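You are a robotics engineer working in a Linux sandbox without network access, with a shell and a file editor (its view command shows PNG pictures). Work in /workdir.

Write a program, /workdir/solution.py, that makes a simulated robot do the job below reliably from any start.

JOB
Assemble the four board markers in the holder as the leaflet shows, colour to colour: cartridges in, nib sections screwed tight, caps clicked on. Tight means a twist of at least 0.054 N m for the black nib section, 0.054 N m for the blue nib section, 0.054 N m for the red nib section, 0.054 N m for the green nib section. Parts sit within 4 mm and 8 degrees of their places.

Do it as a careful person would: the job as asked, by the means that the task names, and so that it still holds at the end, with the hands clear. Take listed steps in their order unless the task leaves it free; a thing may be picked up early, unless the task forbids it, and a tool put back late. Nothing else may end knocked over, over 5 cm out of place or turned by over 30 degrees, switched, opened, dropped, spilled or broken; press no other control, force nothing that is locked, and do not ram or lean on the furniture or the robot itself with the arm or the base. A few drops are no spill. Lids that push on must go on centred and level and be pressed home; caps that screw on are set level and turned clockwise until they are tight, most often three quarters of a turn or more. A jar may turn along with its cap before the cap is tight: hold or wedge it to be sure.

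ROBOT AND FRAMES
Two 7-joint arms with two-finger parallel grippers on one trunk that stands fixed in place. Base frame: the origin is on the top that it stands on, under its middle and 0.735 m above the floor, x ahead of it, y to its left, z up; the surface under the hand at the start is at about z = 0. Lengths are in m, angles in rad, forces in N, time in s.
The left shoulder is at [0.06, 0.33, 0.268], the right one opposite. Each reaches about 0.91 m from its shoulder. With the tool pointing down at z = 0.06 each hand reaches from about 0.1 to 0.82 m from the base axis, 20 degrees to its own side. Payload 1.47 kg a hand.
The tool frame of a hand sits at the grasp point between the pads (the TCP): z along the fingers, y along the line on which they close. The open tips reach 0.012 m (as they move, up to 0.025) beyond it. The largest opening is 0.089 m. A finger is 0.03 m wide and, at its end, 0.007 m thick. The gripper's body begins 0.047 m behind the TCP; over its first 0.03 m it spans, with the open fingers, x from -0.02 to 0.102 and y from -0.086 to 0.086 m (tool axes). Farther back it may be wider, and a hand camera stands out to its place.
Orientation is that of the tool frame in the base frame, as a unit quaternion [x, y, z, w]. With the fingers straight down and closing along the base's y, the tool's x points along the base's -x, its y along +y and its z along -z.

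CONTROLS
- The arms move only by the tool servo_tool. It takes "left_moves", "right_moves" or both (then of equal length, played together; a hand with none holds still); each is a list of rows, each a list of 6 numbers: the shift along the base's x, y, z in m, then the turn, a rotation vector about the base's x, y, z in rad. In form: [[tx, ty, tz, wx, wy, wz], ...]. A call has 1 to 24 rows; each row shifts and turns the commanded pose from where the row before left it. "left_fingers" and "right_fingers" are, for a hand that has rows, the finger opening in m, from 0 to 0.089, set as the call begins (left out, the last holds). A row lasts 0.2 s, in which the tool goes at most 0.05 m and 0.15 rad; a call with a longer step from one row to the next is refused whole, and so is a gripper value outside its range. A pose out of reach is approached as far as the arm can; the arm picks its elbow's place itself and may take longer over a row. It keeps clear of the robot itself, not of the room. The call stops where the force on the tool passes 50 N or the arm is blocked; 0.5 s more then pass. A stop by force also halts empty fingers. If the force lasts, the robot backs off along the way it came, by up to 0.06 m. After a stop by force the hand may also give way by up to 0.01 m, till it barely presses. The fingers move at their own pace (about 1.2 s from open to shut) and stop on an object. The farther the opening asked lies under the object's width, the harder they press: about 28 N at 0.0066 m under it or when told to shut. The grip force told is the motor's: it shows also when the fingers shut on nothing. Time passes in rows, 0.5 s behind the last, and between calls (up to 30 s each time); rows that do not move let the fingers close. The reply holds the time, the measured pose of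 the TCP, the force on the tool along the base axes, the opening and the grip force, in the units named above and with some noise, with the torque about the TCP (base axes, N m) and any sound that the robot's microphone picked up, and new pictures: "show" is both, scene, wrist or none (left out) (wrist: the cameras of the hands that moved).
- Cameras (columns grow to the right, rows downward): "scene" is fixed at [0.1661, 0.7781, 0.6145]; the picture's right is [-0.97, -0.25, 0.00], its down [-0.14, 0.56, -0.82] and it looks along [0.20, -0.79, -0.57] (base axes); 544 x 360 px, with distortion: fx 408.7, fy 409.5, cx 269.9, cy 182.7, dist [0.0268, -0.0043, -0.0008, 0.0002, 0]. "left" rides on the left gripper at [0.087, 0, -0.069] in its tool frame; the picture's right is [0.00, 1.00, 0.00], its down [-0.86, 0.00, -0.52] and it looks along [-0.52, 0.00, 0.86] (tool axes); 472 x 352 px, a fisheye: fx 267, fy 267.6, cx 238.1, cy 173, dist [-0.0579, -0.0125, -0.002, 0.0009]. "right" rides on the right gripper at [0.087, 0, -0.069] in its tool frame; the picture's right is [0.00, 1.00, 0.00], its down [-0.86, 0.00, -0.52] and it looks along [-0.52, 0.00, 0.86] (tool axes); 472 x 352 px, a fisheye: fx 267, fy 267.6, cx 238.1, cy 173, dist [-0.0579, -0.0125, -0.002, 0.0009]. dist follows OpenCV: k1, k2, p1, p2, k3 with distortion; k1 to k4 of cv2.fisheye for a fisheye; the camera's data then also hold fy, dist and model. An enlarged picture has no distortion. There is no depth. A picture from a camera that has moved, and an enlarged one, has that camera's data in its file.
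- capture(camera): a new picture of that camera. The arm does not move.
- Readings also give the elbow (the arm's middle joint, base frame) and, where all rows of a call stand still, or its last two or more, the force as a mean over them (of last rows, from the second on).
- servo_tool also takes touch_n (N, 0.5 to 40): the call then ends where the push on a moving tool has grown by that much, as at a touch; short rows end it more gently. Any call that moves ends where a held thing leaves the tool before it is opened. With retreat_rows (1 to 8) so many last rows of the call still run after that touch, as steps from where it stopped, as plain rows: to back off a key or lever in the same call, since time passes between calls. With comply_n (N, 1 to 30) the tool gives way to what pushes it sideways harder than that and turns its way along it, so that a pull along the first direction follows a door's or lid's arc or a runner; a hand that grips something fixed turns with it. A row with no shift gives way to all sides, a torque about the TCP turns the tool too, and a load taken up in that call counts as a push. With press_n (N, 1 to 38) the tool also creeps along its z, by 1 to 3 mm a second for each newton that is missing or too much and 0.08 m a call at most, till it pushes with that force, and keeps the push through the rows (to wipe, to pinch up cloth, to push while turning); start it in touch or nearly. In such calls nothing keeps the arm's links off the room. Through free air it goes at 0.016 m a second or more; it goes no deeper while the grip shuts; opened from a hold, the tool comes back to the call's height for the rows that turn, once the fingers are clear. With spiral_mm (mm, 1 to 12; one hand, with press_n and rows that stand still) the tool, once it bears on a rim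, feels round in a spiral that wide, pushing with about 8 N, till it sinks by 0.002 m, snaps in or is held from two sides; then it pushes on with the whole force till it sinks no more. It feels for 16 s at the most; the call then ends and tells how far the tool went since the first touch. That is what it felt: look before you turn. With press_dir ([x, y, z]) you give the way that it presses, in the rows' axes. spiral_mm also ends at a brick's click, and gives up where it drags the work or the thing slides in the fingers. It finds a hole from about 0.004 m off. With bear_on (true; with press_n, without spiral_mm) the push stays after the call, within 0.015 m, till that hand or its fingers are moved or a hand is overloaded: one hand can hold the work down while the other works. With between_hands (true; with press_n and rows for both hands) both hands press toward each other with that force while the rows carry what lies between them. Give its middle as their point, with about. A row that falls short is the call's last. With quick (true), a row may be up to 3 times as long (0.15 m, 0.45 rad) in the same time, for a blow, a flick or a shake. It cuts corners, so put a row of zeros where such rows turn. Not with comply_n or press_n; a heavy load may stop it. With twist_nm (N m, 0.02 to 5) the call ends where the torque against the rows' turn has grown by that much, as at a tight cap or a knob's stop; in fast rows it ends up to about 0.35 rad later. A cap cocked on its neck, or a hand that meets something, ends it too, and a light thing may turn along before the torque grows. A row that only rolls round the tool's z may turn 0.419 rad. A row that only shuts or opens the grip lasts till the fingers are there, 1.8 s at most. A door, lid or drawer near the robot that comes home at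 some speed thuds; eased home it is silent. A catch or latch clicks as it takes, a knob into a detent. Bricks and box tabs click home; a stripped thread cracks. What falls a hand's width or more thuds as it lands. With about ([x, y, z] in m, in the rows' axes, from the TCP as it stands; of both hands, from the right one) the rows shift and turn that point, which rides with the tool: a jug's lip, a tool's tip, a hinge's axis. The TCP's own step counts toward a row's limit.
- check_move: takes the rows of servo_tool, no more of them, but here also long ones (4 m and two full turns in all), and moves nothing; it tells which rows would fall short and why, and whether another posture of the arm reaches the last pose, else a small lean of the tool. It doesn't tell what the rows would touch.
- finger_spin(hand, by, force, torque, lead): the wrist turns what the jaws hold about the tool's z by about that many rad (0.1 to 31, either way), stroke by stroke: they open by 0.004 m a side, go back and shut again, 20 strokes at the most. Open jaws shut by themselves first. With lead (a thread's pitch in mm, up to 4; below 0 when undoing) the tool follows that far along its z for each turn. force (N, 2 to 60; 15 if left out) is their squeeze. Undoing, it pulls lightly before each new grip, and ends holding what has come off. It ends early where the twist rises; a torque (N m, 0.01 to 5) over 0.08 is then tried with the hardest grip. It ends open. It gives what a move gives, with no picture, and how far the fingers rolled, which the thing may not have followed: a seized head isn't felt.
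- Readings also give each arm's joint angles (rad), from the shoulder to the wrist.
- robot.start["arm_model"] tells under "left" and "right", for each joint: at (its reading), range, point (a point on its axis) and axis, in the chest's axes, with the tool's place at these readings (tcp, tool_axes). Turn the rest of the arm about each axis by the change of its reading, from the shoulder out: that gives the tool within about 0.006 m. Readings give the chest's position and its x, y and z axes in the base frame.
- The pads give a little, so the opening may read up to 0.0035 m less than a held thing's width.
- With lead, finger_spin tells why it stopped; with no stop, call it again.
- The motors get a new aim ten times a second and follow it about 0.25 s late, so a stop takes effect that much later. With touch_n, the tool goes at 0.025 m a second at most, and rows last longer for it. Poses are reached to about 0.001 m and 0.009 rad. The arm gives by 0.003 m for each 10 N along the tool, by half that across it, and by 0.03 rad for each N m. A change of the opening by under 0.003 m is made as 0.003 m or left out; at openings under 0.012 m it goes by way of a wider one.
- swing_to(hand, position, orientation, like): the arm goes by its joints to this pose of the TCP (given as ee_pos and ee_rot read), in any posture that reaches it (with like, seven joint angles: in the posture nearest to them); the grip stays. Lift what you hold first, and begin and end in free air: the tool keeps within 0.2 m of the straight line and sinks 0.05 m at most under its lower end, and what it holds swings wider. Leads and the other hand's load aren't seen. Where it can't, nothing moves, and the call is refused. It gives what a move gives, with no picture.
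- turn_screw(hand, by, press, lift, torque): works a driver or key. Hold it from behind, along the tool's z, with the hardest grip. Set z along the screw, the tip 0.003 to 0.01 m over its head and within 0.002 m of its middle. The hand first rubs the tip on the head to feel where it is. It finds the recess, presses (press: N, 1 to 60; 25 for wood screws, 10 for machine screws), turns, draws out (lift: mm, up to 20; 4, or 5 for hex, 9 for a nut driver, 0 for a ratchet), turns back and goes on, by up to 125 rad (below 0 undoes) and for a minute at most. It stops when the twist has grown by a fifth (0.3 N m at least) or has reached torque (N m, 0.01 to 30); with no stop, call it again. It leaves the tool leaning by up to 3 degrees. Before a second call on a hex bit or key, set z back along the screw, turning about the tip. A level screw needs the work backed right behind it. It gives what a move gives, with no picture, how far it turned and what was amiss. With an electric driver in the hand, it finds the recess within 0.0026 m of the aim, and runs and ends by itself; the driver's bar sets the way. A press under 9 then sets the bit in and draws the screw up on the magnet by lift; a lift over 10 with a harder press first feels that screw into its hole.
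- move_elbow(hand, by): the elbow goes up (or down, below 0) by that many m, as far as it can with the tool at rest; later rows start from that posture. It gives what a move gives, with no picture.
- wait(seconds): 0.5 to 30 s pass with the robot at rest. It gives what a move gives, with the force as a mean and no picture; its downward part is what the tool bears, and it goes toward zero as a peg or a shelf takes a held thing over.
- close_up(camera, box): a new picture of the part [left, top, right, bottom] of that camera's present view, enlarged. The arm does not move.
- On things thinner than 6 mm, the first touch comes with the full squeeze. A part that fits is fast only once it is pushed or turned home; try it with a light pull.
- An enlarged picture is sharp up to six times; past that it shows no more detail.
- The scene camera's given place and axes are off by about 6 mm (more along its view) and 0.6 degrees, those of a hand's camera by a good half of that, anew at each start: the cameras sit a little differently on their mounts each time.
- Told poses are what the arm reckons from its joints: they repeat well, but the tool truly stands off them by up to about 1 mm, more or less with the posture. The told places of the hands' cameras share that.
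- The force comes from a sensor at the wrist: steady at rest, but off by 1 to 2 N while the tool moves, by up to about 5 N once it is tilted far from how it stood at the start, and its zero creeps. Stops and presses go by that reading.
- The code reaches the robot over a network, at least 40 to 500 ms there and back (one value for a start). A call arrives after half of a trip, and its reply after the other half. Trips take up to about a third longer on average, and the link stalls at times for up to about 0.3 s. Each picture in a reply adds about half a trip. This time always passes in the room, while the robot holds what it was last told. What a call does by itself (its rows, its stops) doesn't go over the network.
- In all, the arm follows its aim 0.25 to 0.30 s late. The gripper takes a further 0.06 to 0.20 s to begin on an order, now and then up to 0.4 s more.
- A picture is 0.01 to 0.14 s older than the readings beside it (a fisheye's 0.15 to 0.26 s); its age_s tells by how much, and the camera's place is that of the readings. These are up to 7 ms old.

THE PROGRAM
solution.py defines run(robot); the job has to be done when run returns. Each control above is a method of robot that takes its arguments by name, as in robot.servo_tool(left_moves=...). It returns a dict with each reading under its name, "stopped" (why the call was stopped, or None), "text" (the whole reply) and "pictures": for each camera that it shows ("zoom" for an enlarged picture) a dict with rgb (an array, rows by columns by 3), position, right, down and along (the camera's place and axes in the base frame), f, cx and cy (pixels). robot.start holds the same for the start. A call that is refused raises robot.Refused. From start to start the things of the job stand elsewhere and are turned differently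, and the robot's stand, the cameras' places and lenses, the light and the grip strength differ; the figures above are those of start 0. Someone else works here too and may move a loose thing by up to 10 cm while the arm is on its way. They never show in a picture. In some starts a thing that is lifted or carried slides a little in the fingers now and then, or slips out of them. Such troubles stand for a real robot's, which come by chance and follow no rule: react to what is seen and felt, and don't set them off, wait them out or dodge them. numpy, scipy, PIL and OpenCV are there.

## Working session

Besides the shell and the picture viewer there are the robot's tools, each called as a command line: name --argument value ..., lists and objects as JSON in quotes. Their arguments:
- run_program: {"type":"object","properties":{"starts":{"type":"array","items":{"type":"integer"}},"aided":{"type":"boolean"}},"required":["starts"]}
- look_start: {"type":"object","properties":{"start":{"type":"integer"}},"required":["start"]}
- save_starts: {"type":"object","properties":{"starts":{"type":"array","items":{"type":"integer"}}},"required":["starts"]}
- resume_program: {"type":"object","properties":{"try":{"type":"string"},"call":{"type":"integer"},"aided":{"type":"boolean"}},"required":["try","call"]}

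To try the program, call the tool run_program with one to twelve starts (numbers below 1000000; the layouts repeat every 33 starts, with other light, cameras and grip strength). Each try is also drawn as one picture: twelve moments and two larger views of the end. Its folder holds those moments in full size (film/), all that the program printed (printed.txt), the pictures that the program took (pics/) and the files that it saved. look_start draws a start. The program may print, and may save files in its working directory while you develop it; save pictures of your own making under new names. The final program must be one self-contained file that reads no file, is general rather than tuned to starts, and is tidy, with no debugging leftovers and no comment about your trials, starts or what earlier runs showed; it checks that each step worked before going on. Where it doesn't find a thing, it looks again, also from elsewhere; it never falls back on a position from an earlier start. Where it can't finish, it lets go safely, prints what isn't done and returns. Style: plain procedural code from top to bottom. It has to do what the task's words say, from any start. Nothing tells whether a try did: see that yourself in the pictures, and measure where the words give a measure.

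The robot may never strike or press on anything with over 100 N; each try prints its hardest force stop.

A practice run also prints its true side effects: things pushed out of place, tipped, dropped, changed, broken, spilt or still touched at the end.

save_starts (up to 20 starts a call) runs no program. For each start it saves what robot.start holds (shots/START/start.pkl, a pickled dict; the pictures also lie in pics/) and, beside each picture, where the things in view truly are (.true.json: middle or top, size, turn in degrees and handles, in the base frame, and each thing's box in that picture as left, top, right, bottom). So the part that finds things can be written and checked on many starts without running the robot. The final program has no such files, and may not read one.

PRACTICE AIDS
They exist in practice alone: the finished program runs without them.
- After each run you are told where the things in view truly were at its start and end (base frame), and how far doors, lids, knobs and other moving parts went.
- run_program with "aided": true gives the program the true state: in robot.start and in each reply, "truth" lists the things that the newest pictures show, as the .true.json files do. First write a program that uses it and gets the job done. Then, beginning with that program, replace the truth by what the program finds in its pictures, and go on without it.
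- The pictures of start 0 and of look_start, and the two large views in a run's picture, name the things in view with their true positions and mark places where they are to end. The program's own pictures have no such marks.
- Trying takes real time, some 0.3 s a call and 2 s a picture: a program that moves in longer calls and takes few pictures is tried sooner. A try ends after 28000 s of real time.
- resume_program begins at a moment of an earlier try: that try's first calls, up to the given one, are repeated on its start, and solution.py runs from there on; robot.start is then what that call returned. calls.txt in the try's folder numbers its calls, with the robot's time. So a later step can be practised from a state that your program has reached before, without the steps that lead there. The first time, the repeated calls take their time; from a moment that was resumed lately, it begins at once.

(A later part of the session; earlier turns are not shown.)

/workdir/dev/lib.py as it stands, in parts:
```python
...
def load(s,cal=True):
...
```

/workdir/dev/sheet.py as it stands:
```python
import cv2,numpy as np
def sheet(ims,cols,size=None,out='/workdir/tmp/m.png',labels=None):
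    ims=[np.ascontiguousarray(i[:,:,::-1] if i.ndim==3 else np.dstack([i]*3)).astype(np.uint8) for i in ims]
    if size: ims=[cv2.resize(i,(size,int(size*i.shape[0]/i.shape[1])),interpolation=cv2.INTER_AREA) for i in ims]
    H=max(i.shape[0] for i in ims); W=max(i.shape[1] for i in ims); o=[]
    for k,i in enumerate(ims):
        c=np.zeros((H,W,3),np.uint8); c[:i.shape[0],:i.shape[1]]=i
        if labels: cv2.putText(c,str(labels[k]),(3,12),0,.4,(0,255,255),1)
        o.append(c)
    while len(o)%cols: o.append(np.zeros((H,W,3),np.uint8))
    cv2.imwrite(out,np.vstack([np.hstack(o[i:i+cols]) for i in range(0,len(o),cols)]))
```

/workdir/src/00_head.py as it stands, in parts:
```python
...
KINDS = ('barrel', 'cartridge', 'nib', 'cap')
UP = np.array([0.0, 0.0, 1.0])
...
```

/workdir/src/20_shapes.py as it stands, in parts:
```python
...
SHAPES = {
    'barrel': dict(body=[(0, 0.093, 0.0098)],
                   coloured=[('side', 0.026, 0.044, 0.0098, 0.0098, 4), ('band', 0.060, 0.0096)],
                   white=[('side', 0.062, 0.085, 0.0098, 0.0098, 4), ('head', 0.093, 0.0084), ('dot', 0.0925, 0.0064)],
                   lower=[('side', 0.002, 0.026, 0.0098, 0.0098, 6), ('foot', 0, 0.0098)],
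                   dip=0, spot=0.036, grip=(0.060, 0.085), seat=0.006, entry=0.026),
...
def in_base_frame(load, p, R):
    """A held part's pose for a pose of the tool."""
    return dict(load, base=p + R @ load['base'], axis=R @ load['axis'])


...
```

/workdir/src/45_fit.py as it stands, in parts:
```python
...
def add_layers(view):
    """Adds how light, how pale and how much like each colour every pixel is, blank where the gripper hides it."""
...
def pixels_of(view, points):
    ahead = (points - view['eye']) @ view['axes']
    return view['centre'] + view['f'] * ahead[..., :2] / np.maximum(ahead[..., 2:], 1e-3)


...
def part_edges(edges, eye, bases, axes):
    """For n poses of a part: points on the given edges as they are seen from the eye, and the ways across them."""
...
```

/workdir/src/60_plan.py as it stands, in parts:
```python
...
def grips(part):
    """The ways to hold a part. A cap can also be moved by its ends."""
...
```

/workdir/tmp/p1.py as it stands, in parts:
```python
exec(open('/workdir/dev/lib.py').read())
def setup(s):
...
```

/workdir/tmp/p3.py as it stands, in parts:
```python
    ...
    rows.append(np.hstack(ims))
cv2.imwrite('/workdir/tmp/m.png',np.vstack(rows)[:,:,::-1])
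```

run_program --starts '[8,11]' --aided true

```text
start 8: the program ran to its end; ended at 2065 s after 1313 calls; force stops 0; side effects: none; picture: runs/032_start8/film.png
truly, at the start (base frame, m): marker holder middle [0.392, 0.135, 0.024], turned -88.0 degrees; black barrel middle [0.487, 0.215, 0.055], turned -90.0 degrees; black ink cartridge middle [0.487, 0.015, 0.06], turned -90.0 degrees; blue barrel middle [0.487, 0.315, 0.055], turned -90.0 degrees; blue ink cartridge middle [0.487, -0.085, 0.06], turned -90.0 degrees; red barrel middle [0.487, 0.165, 0.055], turned -90.0 degrees; red ink cartridge middle [0.487, 0.065, 0.06], turned -90.0 degrees; green barrel middle [0.487, 0.265, 0.055], turned -90.0 degrees; green ink cartridge middle [0.487, -0.035, 0.06], turned -90.0 degrees; black nib section middle [0.166, 0.042, 0.009], turned -121.0 degrees; black marker cap middle [0.212, -0.032, 0.019], turned -21.0 degrees; blue nib section middle [0.109, 0.142, 0.009], turned -145.0 degrees; blue marker cap middle [0.381, 0.368, 0.019], turned -32.0 degrees; red nib section middle [0.297, 0.249, 0.017], turned -129.0 degrees; red marker cap middle [0.251, 0.188, 0.019], turned 25.0 degrees; green nib section middle [0.303, 0.102, 0.017], turned -163.0 degrees
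truly, at the end (base frame, m): marker holder middle [0.393, 0.134, 0.024], turned -88.0 degrees; black barrel middle [0.391, 0.209, 0.061], turned -171.0 degrees; black ink cartridge middle [0.431, 0.297, 0.014], turned 42.0 degrees; blue barrel middle [0.392, 0.16, 0.061], turned -133.0 degrees; blue ink cartridge middle [0.391, 0.183, 0.046], turned -41.0 degrees; red barrel middle [0.393, 0.109, 0.061], turned -80.0 degrees; red ink cartridge middle [0.321, 0.089, 0.014], turned -44.0 degrees; green barrel middle [0.396, 0.059, 0.061], turned -105.0 degrees; green ink cartridge middle [0.396, 0.058, 0.07], turned 0.0 degrees; black nib section middle [0.391, 0.209, 0.122], turned -54.0 degrees; black marker cap middle [0.213, -0.032, 0.019], turned -21.0 degrees; blue nib section middle [0.383, 0.126, 0.049], turned 94.0 degrees; blue marker cap middle [0.381, 0.368, 0.019], turned -32.0 degrees; red nib section middle [0.297, 0.249, 0.017], turned -128.0 degrees; red marker cap middle [0.251, 0.188, 0.019], turned 25.0 degrees; green nib section middle [0.303, 0.104, 0.017], turned -161.0 degrees
]
[677 1165s]  lower_in (-0.7 -3.5 2.8)
[696 1186s]   top 0.09 (-2.0 4.5 -0.6) [ 0.032 -0.031] err(49.5 -29.7 110.7) tilt99 rolls [-2.4  1.7] left
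[697 1187s]   LOOK_FOR_HOLDER (392.6 134.6 40.3)
[776 1287s]   holder True (392.3 134.6 41.4)
[790 1306s]   top 0.09 (-1.6 4.2 -1.3) [ 0.021 -0.028] err(49.4 -29.9 111.1) tilt99 rolls [-2.4  1.7] left
[791 1307s]  screw gone
[791 1307s]  LOOK_FOR nib black
[810 1332s]   confirm black nib True 0.82->0.86 (338.7 243.1 17.8) err(-0.3 0.1 0.8) tilt99
[810 1332s]  take left b-105 open+6 roll-0.0 grip3.5 cost5.9
[815 1346s]   see 0.78 moved (-0.4 -1.3 -0.0) err(-0.7 -1.3 -2.4) tilt99
[823 1359s]  LAY_DOWN
[826 1362s]    REFUSED swing_to it found no way there; nothing moved
[828 1363s]    REFUSED swing_to it found no way there; nothing moved
[829 1363s]    REFUSED swing_to it found no way there; nothing moved
[839 1384s]  LOOK_FOR nib black
[865 1419s]   confirm black nib True 0.78->0.80 (386.4 295.3 16.1) err(0.4 -0.7 -0.9) tilt98
[865 1419s]  take left b75 open+16 roll-0.0 grip3.4 cost11.6
[872 1434s]   see 0.79 moved (-2.5 0.5 0.0) err(-2.1 -0.2 -2.4) tilt98
[888 1460s]  in hand 0.74 base (-0.5 -0.1 -0.6) turn -0.019 err(-0.8 -1.6 -2.2) tilt1
[888 1460s]  target 0.58 err(-0.3 0.6 0.8) tilt0 (0.1 0.1 0.0)
[892 1467s]  lower_in (-0.5 -0.6 -3.1)
[910 1489s]   top 0.87 (0.2 -0.4 -1.3) [ 0.004 -0.002] err(-0.2 0.1 0.1) tilt0 rolls [-1.6  2.5] left
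[982 1611s]   stroke 32 stopped
[994 1627s]   stroke 32 stopped
[1004 1639s]   top 0.87 (0.9 -0.7 -7.1) [0.001 0.004] err(-0.5 -0.1 0.3) tilt0 rolls [-1.6  2.5] left
[1005 1641s]  screw done
[1005 1641s] == nib blue
[1005 1641s]  take left b-45 open+16 roll0.0 grip2.9 cost11.1
[1014 1658s]   see 0.93 moved (-0.4 0.4 0.0) err(-0.4 0.4 -2.4) tilt98
[1031 1682s]  in hand 0.67 base (-0.2 0.4 -0.4) turn -0.012 err(0.9 2.8 -0.3) tilt1
[1031 1682s]  target 0.35 err(-0.6 -1.0 0.2) tilt0 (0.4 -0.7 0.0)
[1034 1688s]  lower_in (0.5 0.5 0.7)
[1035 1689s]    ! servo_tool  heard: thud
[1049 1705s]   top 0.02 (0.3 0.6 0.6) [ 0.016 -0.01 ] err(9.0 33.9 81.0) tilt98 rolls [-1.8  2.3] left
[1050 1706s]   LOOK_FOR_HOLDER (392.3 134.6 41.4)
[1129 1811s]   holder True (392.6 134.7 41.0)
[1141 1829s]   top 0.01 (-3.1 -0.4 -0.2) [0.024 0.009] err(6.2 33.5 79.8) tilt98 rolls [-2.5  1.6] left
[1142 1830s]  screw gone
[1142 1830s]  LOOK_FOR nib blue
[1309 2058s]  NOT FOUND
[1309 2058s] FAILED nib blue
Not done: blue nib, red nib, green nib, black cap, blue cap, red cap, green cap
[1313 2065s] real 1313

start 11: the program ran to its end; ended at 2702 s after 1464 calls; force stops 0; side effects: none; picture: runs/032_start11/film.png
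truly, at the start (base frame, m): marker holder middle [0.367, 0.125, 0.024], turned -90.0 degrees; black barrel middle [0.487, 0.265, 0.055], turned -90.0 degrees; black ink cartridge middle [0.487, 0.065, 0.06], turned -90.0 degrees; blue barrel middle [0.487, 0.365, 0.055], turned -90.0 degrees; blue ink cartridge middle [0.487, -0.035, 0.06], turned -90.0 degrees; red barrel middle [0.487, 0.215, 0.055], turned -90.0 degrees; red ink cartridge middle [0.487, 0.115, 0.06], turned -90.0 degrees; green barrel middle [0.487, 0.315, 0.055], turned -90.0 degrees; green ink cartridge middle [0.487, 0.015, 0.06], turned -90.0 degrees; black nib section middle [0.245, 0.302, 0.017], turned 150.0 degrees; black marker cap middle [0.262, 0.174, 0.019], turned 123.0 degrees; blue nib section middle [0.174, -0.004, 0.009], turned -51.0 degrees; blue marker cap middle [0.356, 0.313, 0.019], turned -142.0 degrees; red nib section middle [0.163, 0.109, 0.009], turned 52.0 degrees; red marker cap middle [0.357, 0.374, 0.019], turned -169.0 degrees; green nib section middle [0.155, 0.202, 0.009], turned 150.0 degrees
truly, at the end (base frame, m): marker holder middle [0.368, 0.125, 0.024], turned -90.0 degrees; black barrel middle [0.368, 0.199, 0.061], turned 146.0 degrees; black ink cartridge middle [0.283, 0.214, 0.014], turned -37.0 degrees; blue barrel middle [0.368, 0.149, 0.061], turned -167.0 degrees; blue ink cartridge middle [0.32, 0.18, 0.014], turned 169.0 degrees; red barrel middle [0.367, 0.099, 0.061], turned -75.0 degrees; red ink cartridge middle [0.256, 0.061, 0.014], turned 23.0 degrees; green barrel middle [0.368, 0.05, 0.061], turned -121.0 degrees; green ink cartridge middle [0.368, 0.05, 0.07], turned -75.0 degrees; black nib section middle [0.368, 0.199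, 0.122], turned -31.0 degrees; black marker cap middle [0.208, 0.238, 0.019], turned 131.0 degrees; blue nib section middle [0.368, 0.149, 0.122], turned -29.0 degrees; blue marker cap middle [0.356, 0.312, 0.019], turned -142.0 degrees; red nib section middle [0.398, 0.079, 0.049], turned -122.0 degrees; red marker cap middle [0.357, 0.374, 0.019], turned -169.0 degrees; green nib section middle [0.155, 0.202, 0.009], turned 150.0 degrees
 True 0.52->0.46 (263.6 69.2 13.4) err(-134.4 -9.8 -35.6) tilt98
[995 1925s]  take left b-45 open+16 roll0.0 grip2.9 cost10.6
[1003 1941s]   see 0.39 moved (-0.3 3.0 0.0) err(-134.7 -6.8 -34.4) tilt98
[1011 1955s]  TAKE gone
[1012 1957s]  LOOK_FOR nib red
[1037 1993s]   confirm red nib True 0.52->0.45 (266.4 38.2 12.8) err(-131.6 -40.8 -36.2) tilt98
[1037 1993s]  take left b-60 open+16 roll0.0 grip3.0 cost10.6
[1043 2008s]   see 0.42 moved (-0.8 -1.1 0.0) err(-132.3 -41.9 -34.4) tilt98
[1049 2018s]  TAKE gone
[1050 2021s]  LOOK_FOR nib red
[1074 2059s]   confirm red nib True 0.52->0.45 (264.6 70.0 14.2) err(-133.4 -9.0 -34.8) tilt98
[1074 2059s]  take left b-45 open+16 roll-0.0 grip2.9 cost10.5
[1082 2076s]   see 0.41 moved (-0.0 2.5 -0.0) err(-133.4 -6.5 -34.4) tilt98
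[1088 2087s]  TAKE gone
[1089 2090s]  LOOK_FOR nib red
[1115 2129s]   confirm red nib False 0.51->0.44 (262.5 68.2 16.5) err(-135.5 -10.8 -32.5) tilt98
[1125 2143s]   confirm red nib True 0.50->0.46 (262.0 36.9 13.3) err(-136.0 -42.1 -35.7) tilt98
[1125 2143s]  take left b-60 open+16 roll-0.0 grip3.0 cost10.7
[1132 2160s]   see 0.41 moved (-0.4 -0.9 0.0) err(-136.5 -43.0 -34.4) tilt98
[1138 2171s]  TAKE gone
[1139 2174s]  LOOK_FOR nib red
[1162 2209s]   confirm red nib True 0.52->0.46 (264.5 36.8 12.7) err(-133.5 -42.2 -36.3) tilt98
[1162 2209s]  take left b-60 open+16 roll-0.0 grip3.0 cost11.1
[1170 2229s]   see 0.41 moved (0.1 -0.3 0.0) err(-133.4 -42.6 -34.4) tilt98
[1176 2239s]  TAKE gone
[1177 2242s]  LOOK_FOR nib red
[1200 2277s]   confirm red nib False 0.52->0.44 (263.7 36.2 11.1) err(-134.3 -42.8 -37.9) tilt98
[1212 2297s]   confirm red nib False 0.49->0.43 (259.1 72.7 13.7) err(-138.9 -6.3 -35.3) tilt98
[1222 2313s]   confirm red nib False 0.35->0.17 (401.4 81.1 33.3) err(3.4 2.1 -15.7) tilt98
[1303 2444s]   confirm red nib False 0.56->0.44 (256.1 68.3 14.4) err(-141.9 -10.7 -34.6) tilt98
[1314 2460s]   confirm red nib False 0.54->0.44 (263.2 36.6 12.7) err(-134.8 -42.4 -36.3) tilt98
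[1423 2633s]   confirm red nib True 0.56->0.45 (266.2 37.5 14.1) err(-131.8 -41.5 -34.9) tilt98
[1423 2633s]  take left b-75 open+16 roll-0.0 grip3.1 cost11.0
[1428 2646s]   see 0.39 moved (0.8 -0.4 -0.0) err(-131.0 -42.0 -34.4) tilt98
[1436 2658s]  TAKE gone
[1437 2661s]  LOOK_FOR nib red
[1460 2694s]   confirm red nib True 0.53->0.46 (252.7 65.9 12.7) err(-145.3 -13.1 -36.3) tilt98
[1460 2694s] FAILED nib red
Not done: red nib, green nib, black cap, blue cap, red cap, green cap
[1464 2702s] real 1602
```

```bash
cd /workdir; head -62 runs/032_start8/printed.txt | cut -c1-170
```

```text
[13 19s] calibrate right True (-1.1 -0.2 1.0)
[24 35s] calibrate left True (-4.6 0.6 5.8)
[107 167s]  confirm green cap True 0.94->0.95 (327.3 -97.9 19.4) 
[120 185s]  confirm red cap True 0.93->0.96 (250.4 187.9 19.6) err(-0.6 -0.1 0.6) tilt90
[131 198s]  confirm blue cap True 0.92->0.93 (380.6 367.5 19.5) err(-0.4 -0.5 0.5) tilt90
[141 211s]  confirm red nib True 0.92->0.95 (297.4 249.1 16.7) err(0.4 0.1 -0.3) tilt98
[152 225s]  confirm green nib True 0.92->0.96 (302.5 102.4 17.5) err(-0.5 0.4 0.5) tilt98
[161 237s]  confirm black cap True 0.85->0.86 (212.5 -31.0 19.7) err(0.5 1.0 0.7) tilt90
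[171 249s]  confirm blue nib True 0.73->0.96 (109.0 142.0 9.7) err(-0.0 0.0 0.7) tilt98
[184 266s]  confirm black nib True 0.69->0.89 (165.8 42.3 9.2) err(-0.2 0.3 0.2) tilt98
[184 266s] stock True holder 0.9144196150971104 missing [] [0.66, 0.62, 0.56, 0.56, 0.56, 0.54, 0.53, 0.52, 0.95, 0.96, 0.93, 0.95, 0.96, 0.86, 0.96, 0.89]
[184 266s] == barrel black
[184 266s]  take left b-0 open+10 roll0.0 grip2.5 cost8.2
[190 280s]   see 0.60 moved (0.2 -0.0 -0.0) err(-0.2 0.2 -0.5) tilt0
[202 301s]  in hand 0.65 base (-3.5 -0.2 -0.7) turn -0.049 err(-0.9 0.4 0.6) tilt0
[202 301s]  target  (0.5 0.3 0.0)
[205 313s]     ! servo_tool stopped in row 4 (left hand): it sank and bears again, or is held from two sides; the commanded pose is now th the left tool went since the fi
[205 313s]  lower_in (-3.7 0.1 0.4)
[207 316s] == barrel blue
[207 316s]  take left b-0 open+16 roll0.0 grip2.5 cost8.0
[213 327s]   see 0.66 moved (0.5 -0.6 0.0) err(-0.2 -0.0 -0.5) tilt0
[226 349s]  in hand 0.56 base (-3.6 -0.3 -0.2) turn -0.043 err(-1.0 0.6 0.0) tilt0
[226 349s]  target  (0.2 0.1 0.0)
[231 360s]     ! servo_tool stopped in row 4 (left hand): it sank and bears again, or is held from two sides; the commanded pose is now th the left tool went since the fi
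[231 360s]  lower_in (-2.5 0.6 -0.2)
[233 363s] == barrel red
[233 363s]  take left b-0 open+16 roll0.0 grip2.5 cost8.1
[239 375s]   see 0.68 moved (0.7 -0.0 -0.0) err(0.1 0.2 -0.5) tilt0
[250 396s]  in hand 0.55 base (-5.3 -0.2 -1.6) turn -0.076 err(-2.0 0.4 1.0) tilt0
[250 396s]  target  (0.1 0.3 0.0)
[253 410s]     ! servo_tool stopped in row 4 (left hand): it sank and bears again, or is held from two sides; the commanded pose is now th the left tool went since the fi
[253 410s]  lower_in (1.5 0.2 0.9)
[255 414s] == barrel green
[255 414s]  take left b-0 open+16 roll0.0 grip2.5 cost8.0
[261 425s]   see 0.70 moved (0.7 -0.3 0.0) err(-0.1 0.2 -0.5) tilt0
[274 448s]  in hand 0.51 base (-6.4 -0.4 -2.2) turn -0.095 err(-1.4 -0.6 1.8) tilt0
[274 448s]  target  (0.7 0.2 0.0)
[277 460s]     ! servo_tool stopped in row 4 (left hand): it sank and bears again, or is held from two sides; the commanded pose is now th the left tool went since the fi
[277 460s]  lower_in (-3.2 -2.9 1.5)
[279 463s] == cartridge black
[279 463s]  take left b-0 open+16 roll0.0 grip3.5 cost10.1
[285 475s]   see 0.58 moved (0.1 -0.4 0.0) err(-0.1 -0.2 -0.5) tilt0
[298 496s]  in hand 0.52 base (-8.8 -0.2 0.0) turn -0.092 err(-2.8 -3.4 0.0) tilt0
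[298 496s]  target 0.36 err(-0.3 0.5 -0.3) tilt0 (0.5 0.5 0.0)
[301 516s]     ! servo_tool  the left tool went since the first touch: [0.0046, -0.0023, -0.0007]
[301 516s]  LOWER_IN FAILED (5.3 -2.6 87.3)
[308 526s]  in hand 0.57 base (2.3 -0.7 -1.3) turn 0.017 err(0.1 -3.9 -0.1) tilt7
[308 526s]  target 0.19 err(0.1 3.5 -0.8) tilt0 None
[309 527s]  LOOK_FOR_HOLDER (392.0 135.1 40.4)
[322 542s]  holder True (391.7 134.9 41.9)
[327 550s]  in hand 0.57 base (0.6 0.3 -0.3) turn 0.002 err(-0.2 -3.6 0.6) tilt6
[327 550s]  target 0.18 err(-0.0 1.1 1.3) tilt0 None
[332 573s]     ! servo_tool  the left tool went since the first touch: [0.0053, 0.0, -0.001]
[332 573s]  LOWER_IN FAILED (6.0 0.5 87.0)
[333 574s]  LOOK_FOR_HOLDER (391.7 134.9 41.9)
[345 587s]  holder True (391.7 135.1 42.4)
[350 596s]  in hand 0.61 base (2.8 0.0 -0.9) turn 0.023 err(-0.4 -4.8 1.3) tilt9
[350 596s]  target 0.20 err(0.0 4.2 1.0) tilt0 None
[355 614s]     ! servo_tool stopped in row 4 (left hand): it sank and bears again, or is held from two sides; the commanded pose is now th the left tool went since the fi
[355 614s]  lower_in (-0.2 11.4 -1.8)
[357 617s] == cartridge blue
[357 617s]  take left b-0 open+16 roll0.0 grip3.5 cost10.3
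```

View /workdir/runs/032_start8/sheet0.jpg

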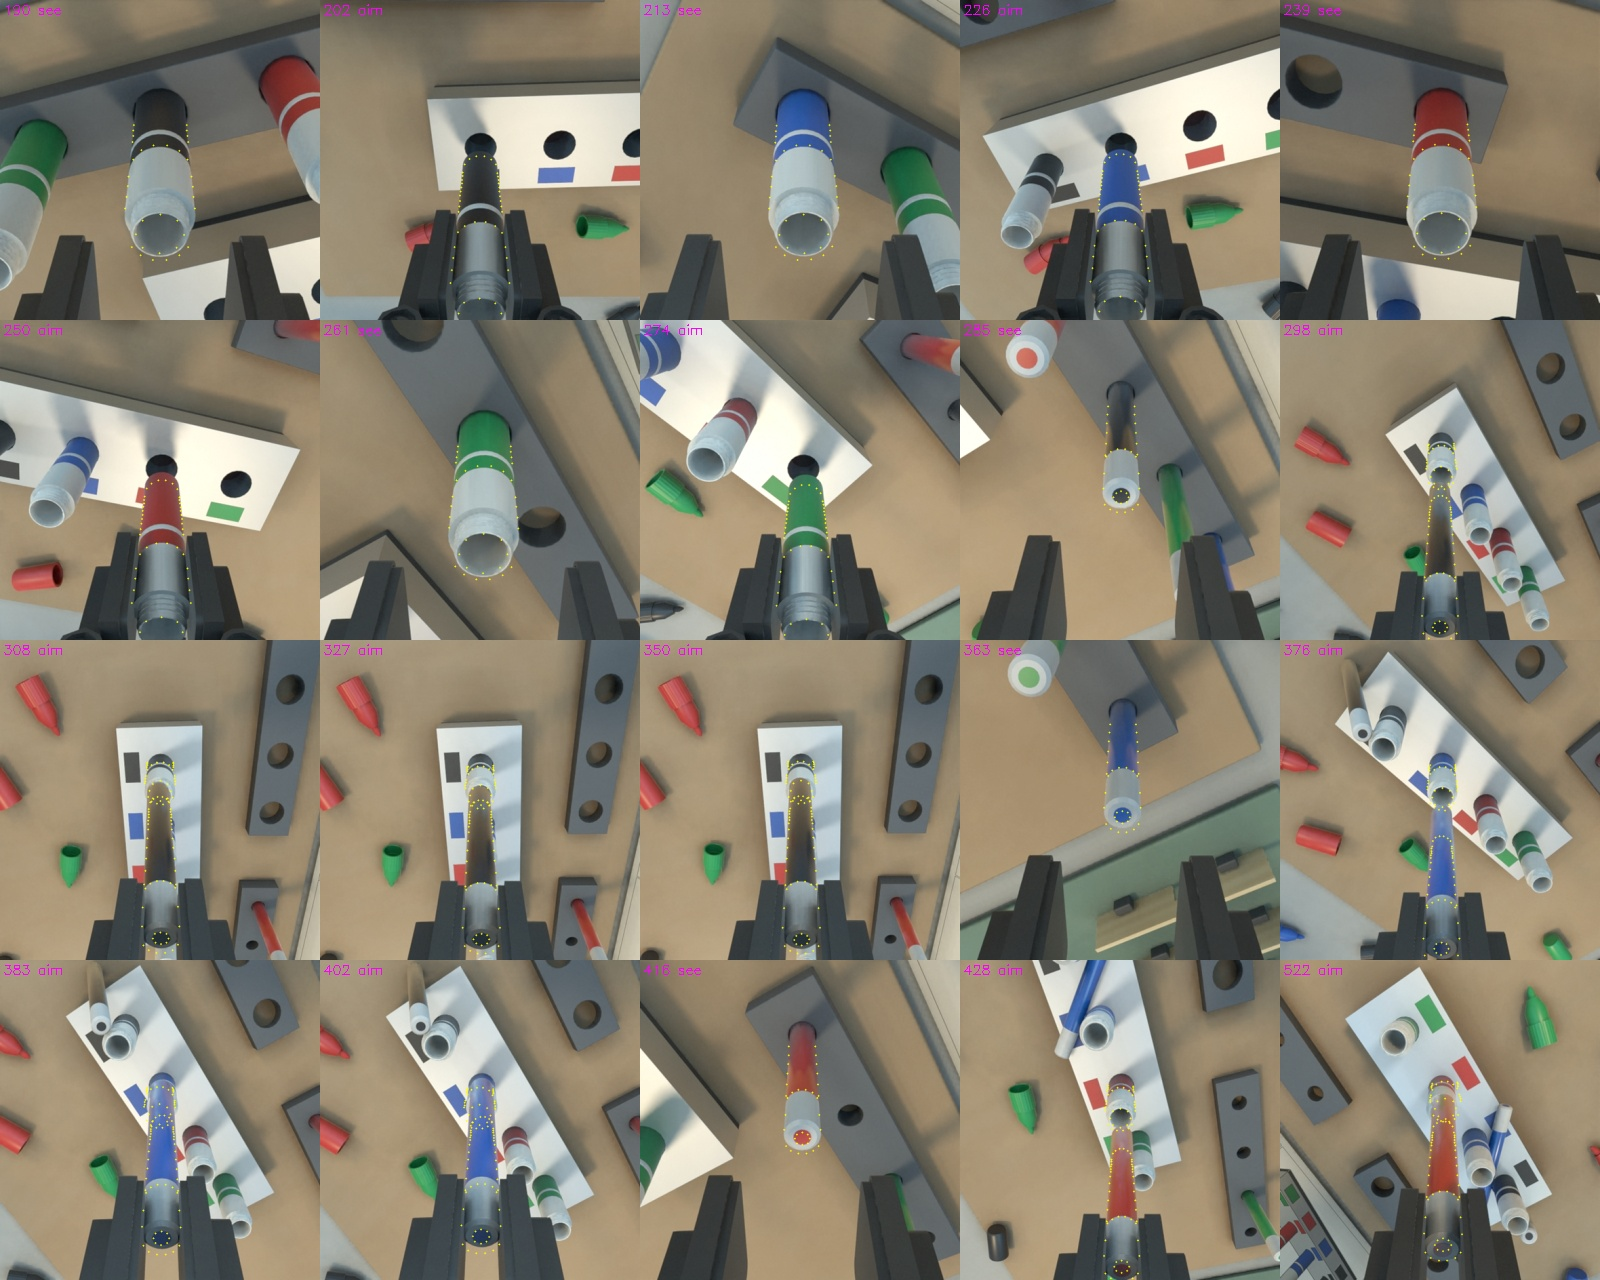

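```bash
cd /workdir; cat > tmp/k1.py <<'E'
exec(open('/workdir/dev/lib.py').read())
ims=[]
for run in sys.argv[1:]:
  K=pickle.load(open(f'/workdir/runs/{run}/kept.pkl','rb')); seen=set()
  for n,tag,part,views,T in K:
    if tag=='hand' and part['kind'] in KINDS[:2] and (part['kind'],part['colour']) not in seen:
        seen.add((part['kind'],part['colour'])); v=add_layers(views[0]); R=v['R']
        nom=[l for l in grips(dict(part,axis=UP)) if abs(l['axis'][0])<.01][0]; q=in_base_frame(nom,v['p'],R)
        u=pixels_of(v,q['base']); size=200; k=4
        M=np.array([[k,0,size/2-k*u[0]],[0,k,size/2-k*u[1]]]); im=cv2.warpAffine(v['rgb'],M,(size,size),flags=cv2.INTER_CUBIC)
        lay=cv2.warpAffine((np.nan_to_num(v[part['colour']]).clip(0,1)*255).astype('uint8'),M,(size,size))[...,None].repeat(3,2)
        P,_=part_edges(SHAPES[part['kind']]['lower'],v['eye'],q['base'][None],q['axis'][None])
        for a in pixels_of(v,P[0])@M[:,:2].T+M[:,2]: cv2.circle(lay,tuple(a.round().astype(int).tolist()),2,(255,0,0),-1); cv2.circle(im,tuple(a.round().astype(int).tolist()),1,(255,255,0),-1)
        ims.append(np.vstack([im,lay]))
print(v['rgb'].shape,v['f'])
cv2.imwrite('/workdir/tmp/m.png',np.vstack([np.hstack(ims[i:i+8]) for i in range(0,len(ims),8)])[:,:,::-1])
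E
python3 tmp/k1.py 032_start8 032_start11; sed -n '/^29[89] /,/^302 /p' runs/032_start8/log.txt | cut -c1-420
```

```text
(472, 472, 3) 545.6
299 497.2 servo_tool left 1x(-0.3 -2.1 -14.0)[ 0.08 -0.04  0.  ] {} -> (388.8 208.8 233.2) F[-0.2, 0.2, -0.2] T-0.02 w0.0115 q[0.33, -0.42, 0.07, 2.44, -0.07, 1.11, 1.47]  
300 499.3 servo_tool left 24x(0.0 0.0 -47.7)[0. 0. 0.] {'touch_n': 2} -> (389.2 208.9 223.9) F[-0.1, 0.5, 0.4] T0.0 w0.0115 q[0.32, -0.41, 0.07, 2.46, -0.07, 1.08, 1.47] stopped in row 7 (left hand): the force on the tool changed by as much as was asked; the commanded pose now lies on the row's line, as far along as the tool got 
301 516.5 servo_tool left 4x(0.0 0.0 0.0)[0. 0. 0.] {'press_n': 4, 'spiral_mm': 5, 'press_dir': [0, 0, -1]} -> (394.4 206.3 223.1) F[-0.8, 0.5, 2.9] T0.0 w0.0115 q[0.31, -0.39, 0.09, 2.44, -0.07, 1.08, 1.47]  ['the left tool went since the first touch: [0.0046, -0.0023, -0.0007]']
302 518.0 servo_tool left 4x(0.0 -0.0 72.2)[0. 0. 0.] {} -> (394.2 206.1 293.9) F[-0.2, 0.3, -0.9] T0.0 w0.0115 q[0.3, -0.43, 0.09, 2.27, -0.05, 1.28, 1.45]  
```

View /workdir/tmp/m.png

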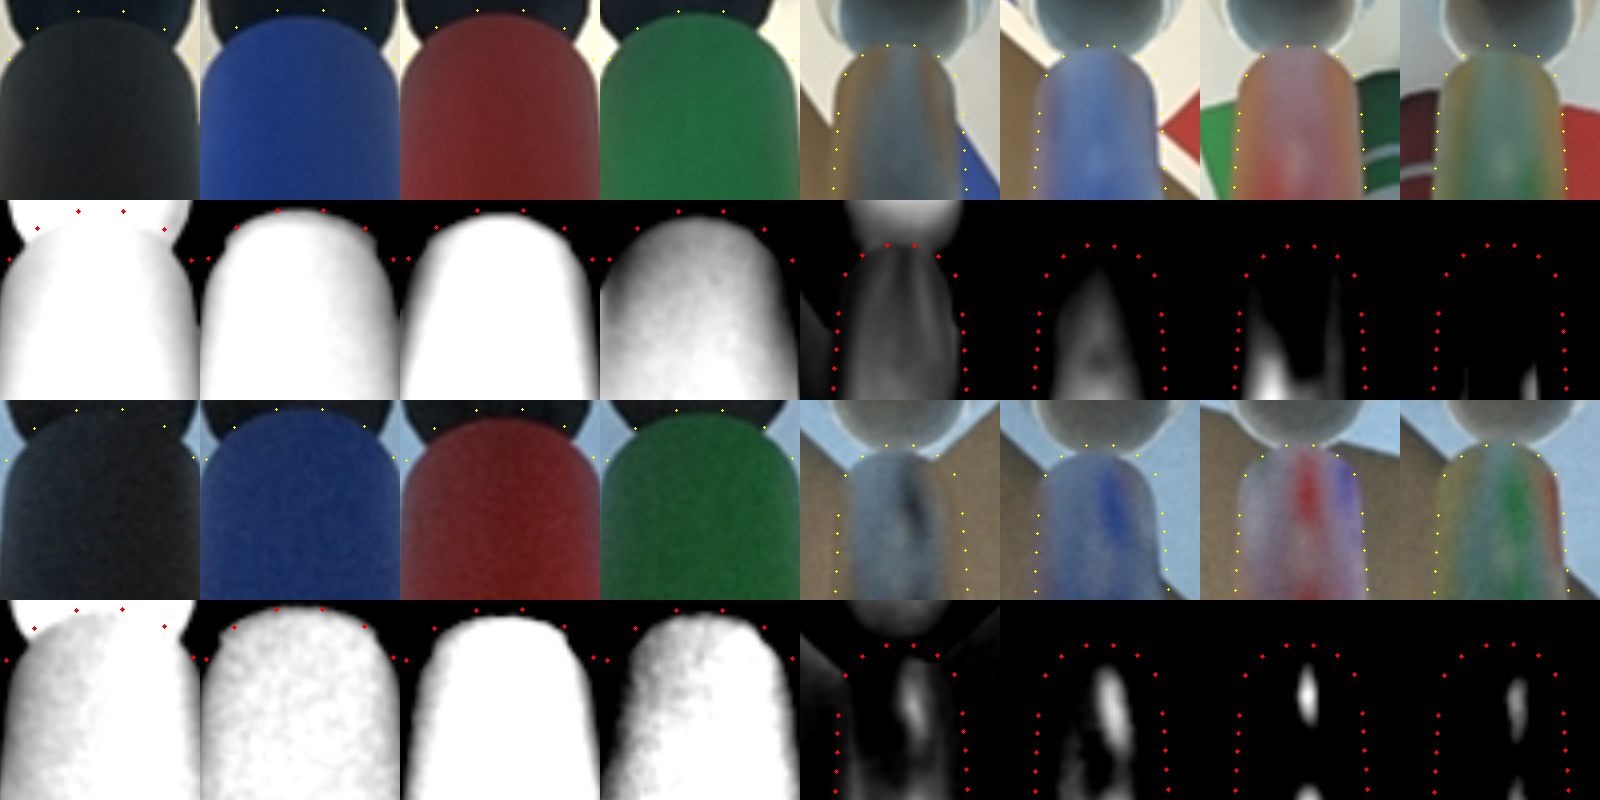

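```bash
cd /workdir; sed -n '/^821 /,/^838 /p' runs/032_start8/log.txt | cut -c1-230; echo; sed -n '/^911 /,/^935 /p;/^971 /,/^996 /p' runs/032_start8/log.txt | sed 's/ q\[.*\(, [-0-9.]*\]\)/ q7\1/; s/servo_tool left//' | cut -c1-210
```

```text
821 1354.3 servo_tool left 1x(0.0 0.0 0.0)[0. 0. 0.] {'left_fingers': 0.0} -> (347.4 264.8 37.0) F[-0.1, 0.8, 0.4] T0.02 w0.0191 q[0.12, -0.13, 0.08, 2.84, 0.28, 0.47, 1.12]  
822 1355.8 servo_tool left 4x(0.0 -0.0 25.0)[0. 0. 0.] {} -> (346.9 264.1 61.9) F[-0.1, 0.5, -0.5] T-0.01 w0.0191 q[0.1, -0.23, 0.08, 2.84, 0.25, 0.57, 1.15]  
823 1358.8 servo_tool left 8x(-0.2 0.1 144.4)[0. 0. 0.] {} -> (348.0 263.4 206.5) F[-0.4, 0.5, -0.2] T0.01 w0.0191 q[0.06, -0.57, 0.08, 2.62, 0.17, 1.13, 1.23]  
824 1360.4 swing_to left {} -> (483.4 196.1 215.9) F[-0.4, 0.5, -0.1] T0.0 w0.0191 q[-0.34, -0.35, 0.56, 2.5, 0.73, 0.66, 1.07]  
825 1361.9 swing_to left {} -> (576.7 210.9 221.8) F[-0.6, 0.7, -0.2] T-0.05 w0.0191 q[-0.72, -0.13, 1.02, 2.39, 1.31, 0.19, 0.9]  
827 1363.2 swing_to left {} -> (587.1 207.2 236.5) F[-0.3, 0.6, -0.2] T-0.06 w0.0191 q[-0.73, -0.11, 1.07, 2.37, 1.27, 0.08, 1.17]  
830 1365.3 swing_to left {} -> (607.3 287.3 232.5) F[-0.3, 0.4, -0.4] T-0.04 w0.0191 q[-1.01, 0.1, 1.31, 2.23, 1.73, -0.21, 0.92]  
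831 1366.6 swing_to left {} -> (572.1 355.7 243.5) F[0.3, 0.6, -0.2] T-0.05 w0.0191 q[-1.43, 0.34, 1.71, 2.14, 2.02, -0.54, 0.82]  
832 1367.7 swing_to left {} -> (510.3 317.8 226.9) F[-0.3, 0.8, 0.0] T-0.07 w0.0191 q[-1.4, 0.3, 1.8, 2.16, 2.22, -0.72, 0.78]  
833 1369.2 swing_to left {} -> (361.8 295.7 205.6) F[0.0, 1.1, -0.6] T-0.03 w0.0191 q[-1.73, 0.33, 2.1, 2.25, 2.74, -0.98, 0.58]  
834 1374.7 servo_tool left 24x(0.1 -0.2 -119.0)[-0. -0. -0.] {'touch_n': 5} -> (362.1 294.7 86.0) F[-0.4, 0.8, 0.0] T-0.01 w0.0191 q[-1.11, 0.27, 1.43, 2.43, 2.6, -0.63, 0.74]  
835 1376.9 servo_tool left 8x(0.0 -0.1 -39.7)[-0. -0. -0.] {'touch_n': 5} -> (361.5 294.9 46.0) F[-0.5, 0.7, -0.1] T-0.01 w0.0191 q[-0.84, 0.32, 1.18, 2.48, 2.43, -0.53, 0.93]  
836 1379.0 servo_tool left 7x(0.4 0.5 -13.0)[-0. -0. -0.] {'touch_n': 2} -> (362.6 295.4 37.1) F[-1.3, 0.9, 0.9] T0.0 w0.0191 q[-0.78, 0.34, 1.13, 2.48, 2.38, -0.51, 0.97] stopped in row 7 (left hand): the force on the tool change
837 1380.2 servo_tool left 1x(0.0 0.0 0.0)[0. 0. 0.] {'left_fingers': 0.0356} -> (362.6 295.3 37.0) F[-0.5, 1.0, -0.1] T-0.01 w0.0357 q[-0.78, 0.34, 1.13, 2.48, 2.38, -0.51, 0.97]  
838 1382.8 servo_tool left 9x(0.0 -0.3 164.3)[0. 0. 0.] {} -> (362.5 295.8 201.6) F[-0.4, 0.6, 0.0] T0.0 w0.0357 q[-1.62, 0.41, 2.04, 2.27, 2.65, -1.0, 0.69]  

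911 1490.3  1x(-0.2 -0.8 -19.2)[0. 0. 0.] {} -> (389.3 208.8 186.1) F[-0.3, 0.5, -0.1] T0.01 w0.0275 q7, 1.03]  
912 1492.6  8x(0.5 0.3 -35.3)[0. 0. 0.] {'touch_n': 3} -> (390.3 208.9 150.8) F[-0.1, 0.6, -0.3] T0.01 w0.0275 q7, 1.04]  
913 1493.9  3x(-0.5 0.2 0.0)[0.   0.   0.95] {} -> (390.3 209.3 150.7) F[-0.2, 0.6, -0.4] T0.01 w0.0275 q7, 1.94]  
914 1494.8  1x(-0.5 -0.2 0.1)[ 0.01 -0.   -0.  ] {} -> (389.5 208.6 150.8) F[-0.2, 0.8, -0.2] T0.0 w0.0275 q7, 1.95]  
915 1496.3  1x(0.0 0.0 0.0)[0. 0. 0.] {'left_fingers': 0.008} -> (389.7 208.8 150.9) F[-0.1, 0.7, 0.0] T-0.01 w0.0168 q7, 1.95]  
916 1497.8  4x(0.1 0.3 0.0)[0. 0. 0.] {'press_n': 6.0} -> (391.3 208.4 150.2) F[-0.5, 0.6, 6.5] T0.0 w0.0168 q7, 1.95]  
917 1499.2  4x(-1.5 0.7 0.0)[0. 0. 0.] {'press_n': 6} -> (389.5 209.5 150.6) F[0.4, 0.3, 4.1] T0.0 w0.0168 q7, 1.95]  
918 1503.5  17x(0.0 0.0 0.0)[ 0.   0.  -4.1] {'press_n': 6} -> (389.8 209.3 148.6) F[-1.3, 0.5, 6.2] T-0.01 w0.0164 q7, -1.98]  
919 1505.0  4x(-0.0 -0.2 0.0)[0. 0. 0.] {'press_n': 1.0} -> (388.3 209.5 148.7) F[0.4, 0.7, 2.4] T0.01 w0.0164 q7, -1.98]  
920 1506.5  4x(1.5 -0.4 0.0)[0. 0. 0.] {'press_n': 1} -> (388.9 209.7 148.8) F[-0.4, 0.4, 0.7] T0.01 w0.0164 q7, -1.98]  
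921 1507.8  1x(0.0 0.0 0.0)[0. 0. 0.] {'left_fingers': 0.028} -> (389.4 208.9 148.7) F[0.2, 0.5, 0.3] T0.01 w0.0275 q7, -1.98]  
922 1510.7  11x(0.4 0.2 0.9)[0.  0.  4.1] {} -> (389.2 209.3 149.3) F[-0.1, 0.6, -0.1] T-0.01 w0.0275 q7, 1.95]  
923 1511.5  1x(0.6 -0.2 0.3)[-0. -0.  0.] {} -> (389.3 209.3 149.3) F[-0.1, 0.6, -0.1] T-0.01 w0.0275 q7, 1.94]  
924 1513.0  1x(0.0 0.0 0.0)[0. 0. 0.] {'left_fingers': 0.008} -> (389.5 209.5 149.7) F[-0.2, 0.6, 0.4] T0.0 w0.0164 q7, 1.95]  
925 1514.5  4x(0.3 -0.4 0.0)[0. 0. 0.] {'press_n': 7.2} -> (392.1 208.4 149.3) F[-0.7, 0.9, 7.3] T-0.01 w0.0164 q7, 1.95]  
926 1516.0  4x(-2.3 0.7 0.0)[0. 0. 0.] {'press_n': 14.0} -> (391.6 208.2 149.0) F[-0.3, 0.4, 13.8] T0.0 w0.0164 q7, 1.95]  
927 1517.5  4x(-1.8 0.9 0.0)[0. 0. 0.] {'press_n': 14} -> (389.7 208.8 148.8) F[-0.4, 0.0, 13.3] T0.0 w0.0164 q7, 1.94]  
928 1521.5  17x(0.0 0.0 0.0)[ 0.   0.  -4.1] {'press_n': 14} -> (389.7 208.5 146.2) F[-0.2, 1.0, 12.9] T0.01 w0.0164 q7, -1.98]  
929 1523.0  4x(0.1 0.6 0.0)[0. 0. 0.] {'press_n': 6.95} -> (387.8 209.4 146.1) F[0.5, 0.4, 6.0] T0.01 w0.0164 q7, -1.98]  
930 1524.5  4x(2.0 -0.3 0.0)[0. 0. 0.] {'press_n': 1.0} -> (388.4 209.8 146.2) F[0.3, -0.2, 2.4] T0.01 w0.0164 q7, -1.99]  
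931 1526.0  4x(1.4 -0.7 0.0)[0. 0. 0.] {'press_n': 1} -> (389.3 209.5 146.3) F[-0.4, 0.6, 0.6] T0.01 w0.0164 q7, -1.98]  
932 1527.3  1x(0.0 0.0 0.0)[0. 0. 0.] {'left_fingers': 0.028} -> (389.2 209.4 146.2) F[-0.3, 0.5, -0.2] T0.01 w0.0275 q7, -1.99]  
933 1530.2  11x(0.6 -0.3 2.2)[0.  0.  4.1] {} -> (390.0 209.8 148.3) F[-0.3, 0.3, -0.3] T0.01 w0.0275 q7, 1.94]  
934 1531.1  1x(-0.2 -0.7 0.1)[ 0.  0. -0.] {} -> (390.5 209.3 148.1) F[0.2, 0.7, -0.2] T0.0 w0.0275 q7, 1.94]  
935 1532.0  1x(-0.7 -0.2 0.3)[-0.  0.  0.] {} -> (389.4 208.7 148.7) F[0.2, 0.8, 0.1] T0.02 w0.0275 q7, 1.95]  
971 1596.1  1x(-0.9 1.0 0.3)[ 0.  0. -0.] {} -> (389.3 209.4 145.7) F[0.0, 0.2, -0.5] T0.0 w0.0283 q7, 0.69]  
972 1597.0  1x(0.5 -0.3 0.4)[0. 0. 0.] {} -> (389.4 208.7 146.5) F[0.2, 0.4, 0.0] T0.02 w0.0283 q7, 0.7]  
973 1598.3  1x(0.0 0.0 0.0)[0. 0. 0.] {'left_fingers': 0.008} -> (389.4 208.8 146.4) F[0.4, -0.1, 0.0] T0.02 w0.0164 q7, 0.7]  
974 1599.8  4x(0.4 0.3 0.0)[0. 0. 0.] {'press_n': 8.0} -> (392.0 209.0 146.3) F[-1.3, 0.2, 9.0] T0.02 w0.0164 q7, 0.7]  
975 1601.3  4x(-2.2 0.1 0.0)[0. 0. 0.] {'press_n': 16.0} -> (391.5 208.5 146.1) F[0.0, 0.3, 14.5] T0.02 w0.0164 q7, 0.7]  
976 1602.8  4x(-1.7 0.6 0.0)[0. 0. 0.] {'press_n': 24.0} -> (392.1 207.9 145.8) F[-0.7, 0.9, 22.7] T0.01 w0.0164 q7, 0.7]  
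977 1604.2  4x(-2.3 1.2 0.0)[0. 0. 0.] {'press_n': 32.0} -> (392.0 208.4 145.0) F[-1.1, 0.9, 31.9] T0.02 w0.0164 q7, 0.7]  
978 1605.7  4x(-2.2 0.7 0.0)[0. 0. 0.] {'press_n': 32} -> (389.7 208.9 144.8) F[-0.4, 0.7, 31.8] T0.02 w0.0164 q7, 0.7]  
979 1606.8  22x(0.0 0.0 0.0)[ 0.   0.  -1.5] {'press_n': 32, 'twist_nm': 0.09} -> (389.8 209.8 145.1) F[-0.2, 0.4, 2.0] T0.02 w0.0164 q7, 0.66] stopped in row 2 (left hand): the torque grew by the amount asked;
980 1608.2  4x(-0.0 -0.7 0.0)[0. 0. 0.] {'press_n': 1.0} -> (389.8 209.0 145.5) F[0.2, 0.5, 0.4] T0.02 w0.0164 q7, 0.66]  
981 1609.7  4x(-0.0 0.1 0.0)[0. 0. 0.] {'press_n': 1} -> (389.9 209.0 145.4) F[-0.1, 0.2, 2.3] T0.02 w0.0164 q7, 0.66]  
982 1610.8  1x(0.0 0.0 0.0)[0. 0. 0.] {'left_fingers': 0.028} -> (389.8 209.1 144.3) F[0.1, 0.2, 0.2] T0.02 w0.0275 q7, 0.66]  
983 1611.8  1x(-0.0 -0.0 1.8)[0.   0.   0.03] {} -> (389.7 209.0 146.4) F[0.2, -0.1, -0.5] T0.02 w0.0275 q7, 0.69]  
984 1612.7  1x(0.1 0.1 -0.3)[0.01 0.02 0.01] {} -> (390.1 209.0 146.6) F[0.4, 0.2, -0.3] T0.01 w0.0275 q7, 0.69]  
985 1614.2  1x(0.0 0.0 0.0)[0. 0. 0.] {'left_fingers': 0.008} -> (389.9 209.1 146.3) F[0.5, 0.0, -0.2] T0.01 w0.0164 q7, 0.7]  
986 1615.7  4x(-0.1 -0.0 0.0)[0. 0. 0.] {'press_n': 7.8500000000000005} -> (391.6 208.6 145.9) F[-1.2, 0.8, 9.3] T0.0 w0.0164 q7, 0.7]  
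987 1617.2  4x(-1.8 0.5 0.0)[0. 0. 0.] {'press_n': 15.900000000000002} -> (391.6 208.0 145.7) F[-1.0, 1.2, 15.7] T0.01 w0.0164 q7, 0.7]  
988 1618.7  4x(-1.8 1.1 0.0)[0. 0. 0.] {'press_n': 23.950000000000003} -> (391.9 208.6 145.5) F[-0.4, 0.0, 23.4] T0.01 w0.0164 q7, 0.7]  
989 1620.2  4x(-2.1 0.5 0.0)[0. 0. 0.] {'press_n': 32.0} -> (391.8 208.5 145.0) F[-1.0, 0.8, 31.9] T0.0 w0.0164 q7, 0.7]  
990 1621.7  4x(-2.0 0.6 0.0)[0. 0. 0.] {'press_n': 32} -> (390.4 209.1 145.0) F[-0.6, 1.1, 31.9] T0.02 w0.0164 q7, 0.7]  
991 1622.8  22x(0.0 0.0 0.0)[ 0.   0.  -1.5] {'press_n': 32, 'twist_nm': 0.09} -> (390.4 209.0 145.5) F[-0.9, 0.3, 2.5] T0.01 w0.0164 q7, 0.68] stopped in row 2 (left hand): the torque grew by the amount asked;
992 1624.2  4x(-0.6 0.1 0.0)[0. 0. 0.] {'press_n': 1.0} -> (389.4 208.6 145.5) F[0.6, 0.8, 0.0] T0.01 w0.0164 q7, 0.68]  
993 1625.7  4x(0.4 0.5 0.0)[0. 0. 0.] {'press_n': 1} -> (390.2 209.0 145.4) F[-0.1, 0.5, 2.1] T0.0 w0.0164 q7, 0.67]  
994 1626.8  1x(0.0 0.0 0.0)[0. 0. 0.] {'left_fingers': 0.028} -> (390.0 208.9 144.1) F[0.5, 0.1, -0.2] T0.0 w0.0283 q7, 0.67]  
995 1630.1  13x(-0.5 0.6 60.7)[0. 0. 0.] {'touch_n': 5} -> (389.8 209.2 205.3) F[0.2, 0.1, -0.3] T0.01 w0.0283 q7, 0.66]  
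996 1631.8  5x(-0.3 0.3 -0.5)[ 0.    0.   -1.82] {} -> (390.0 210.1 204.5) F[0.6, 0.0, -0.1] T0.0 w0.0283 q7, -1.09]  
```

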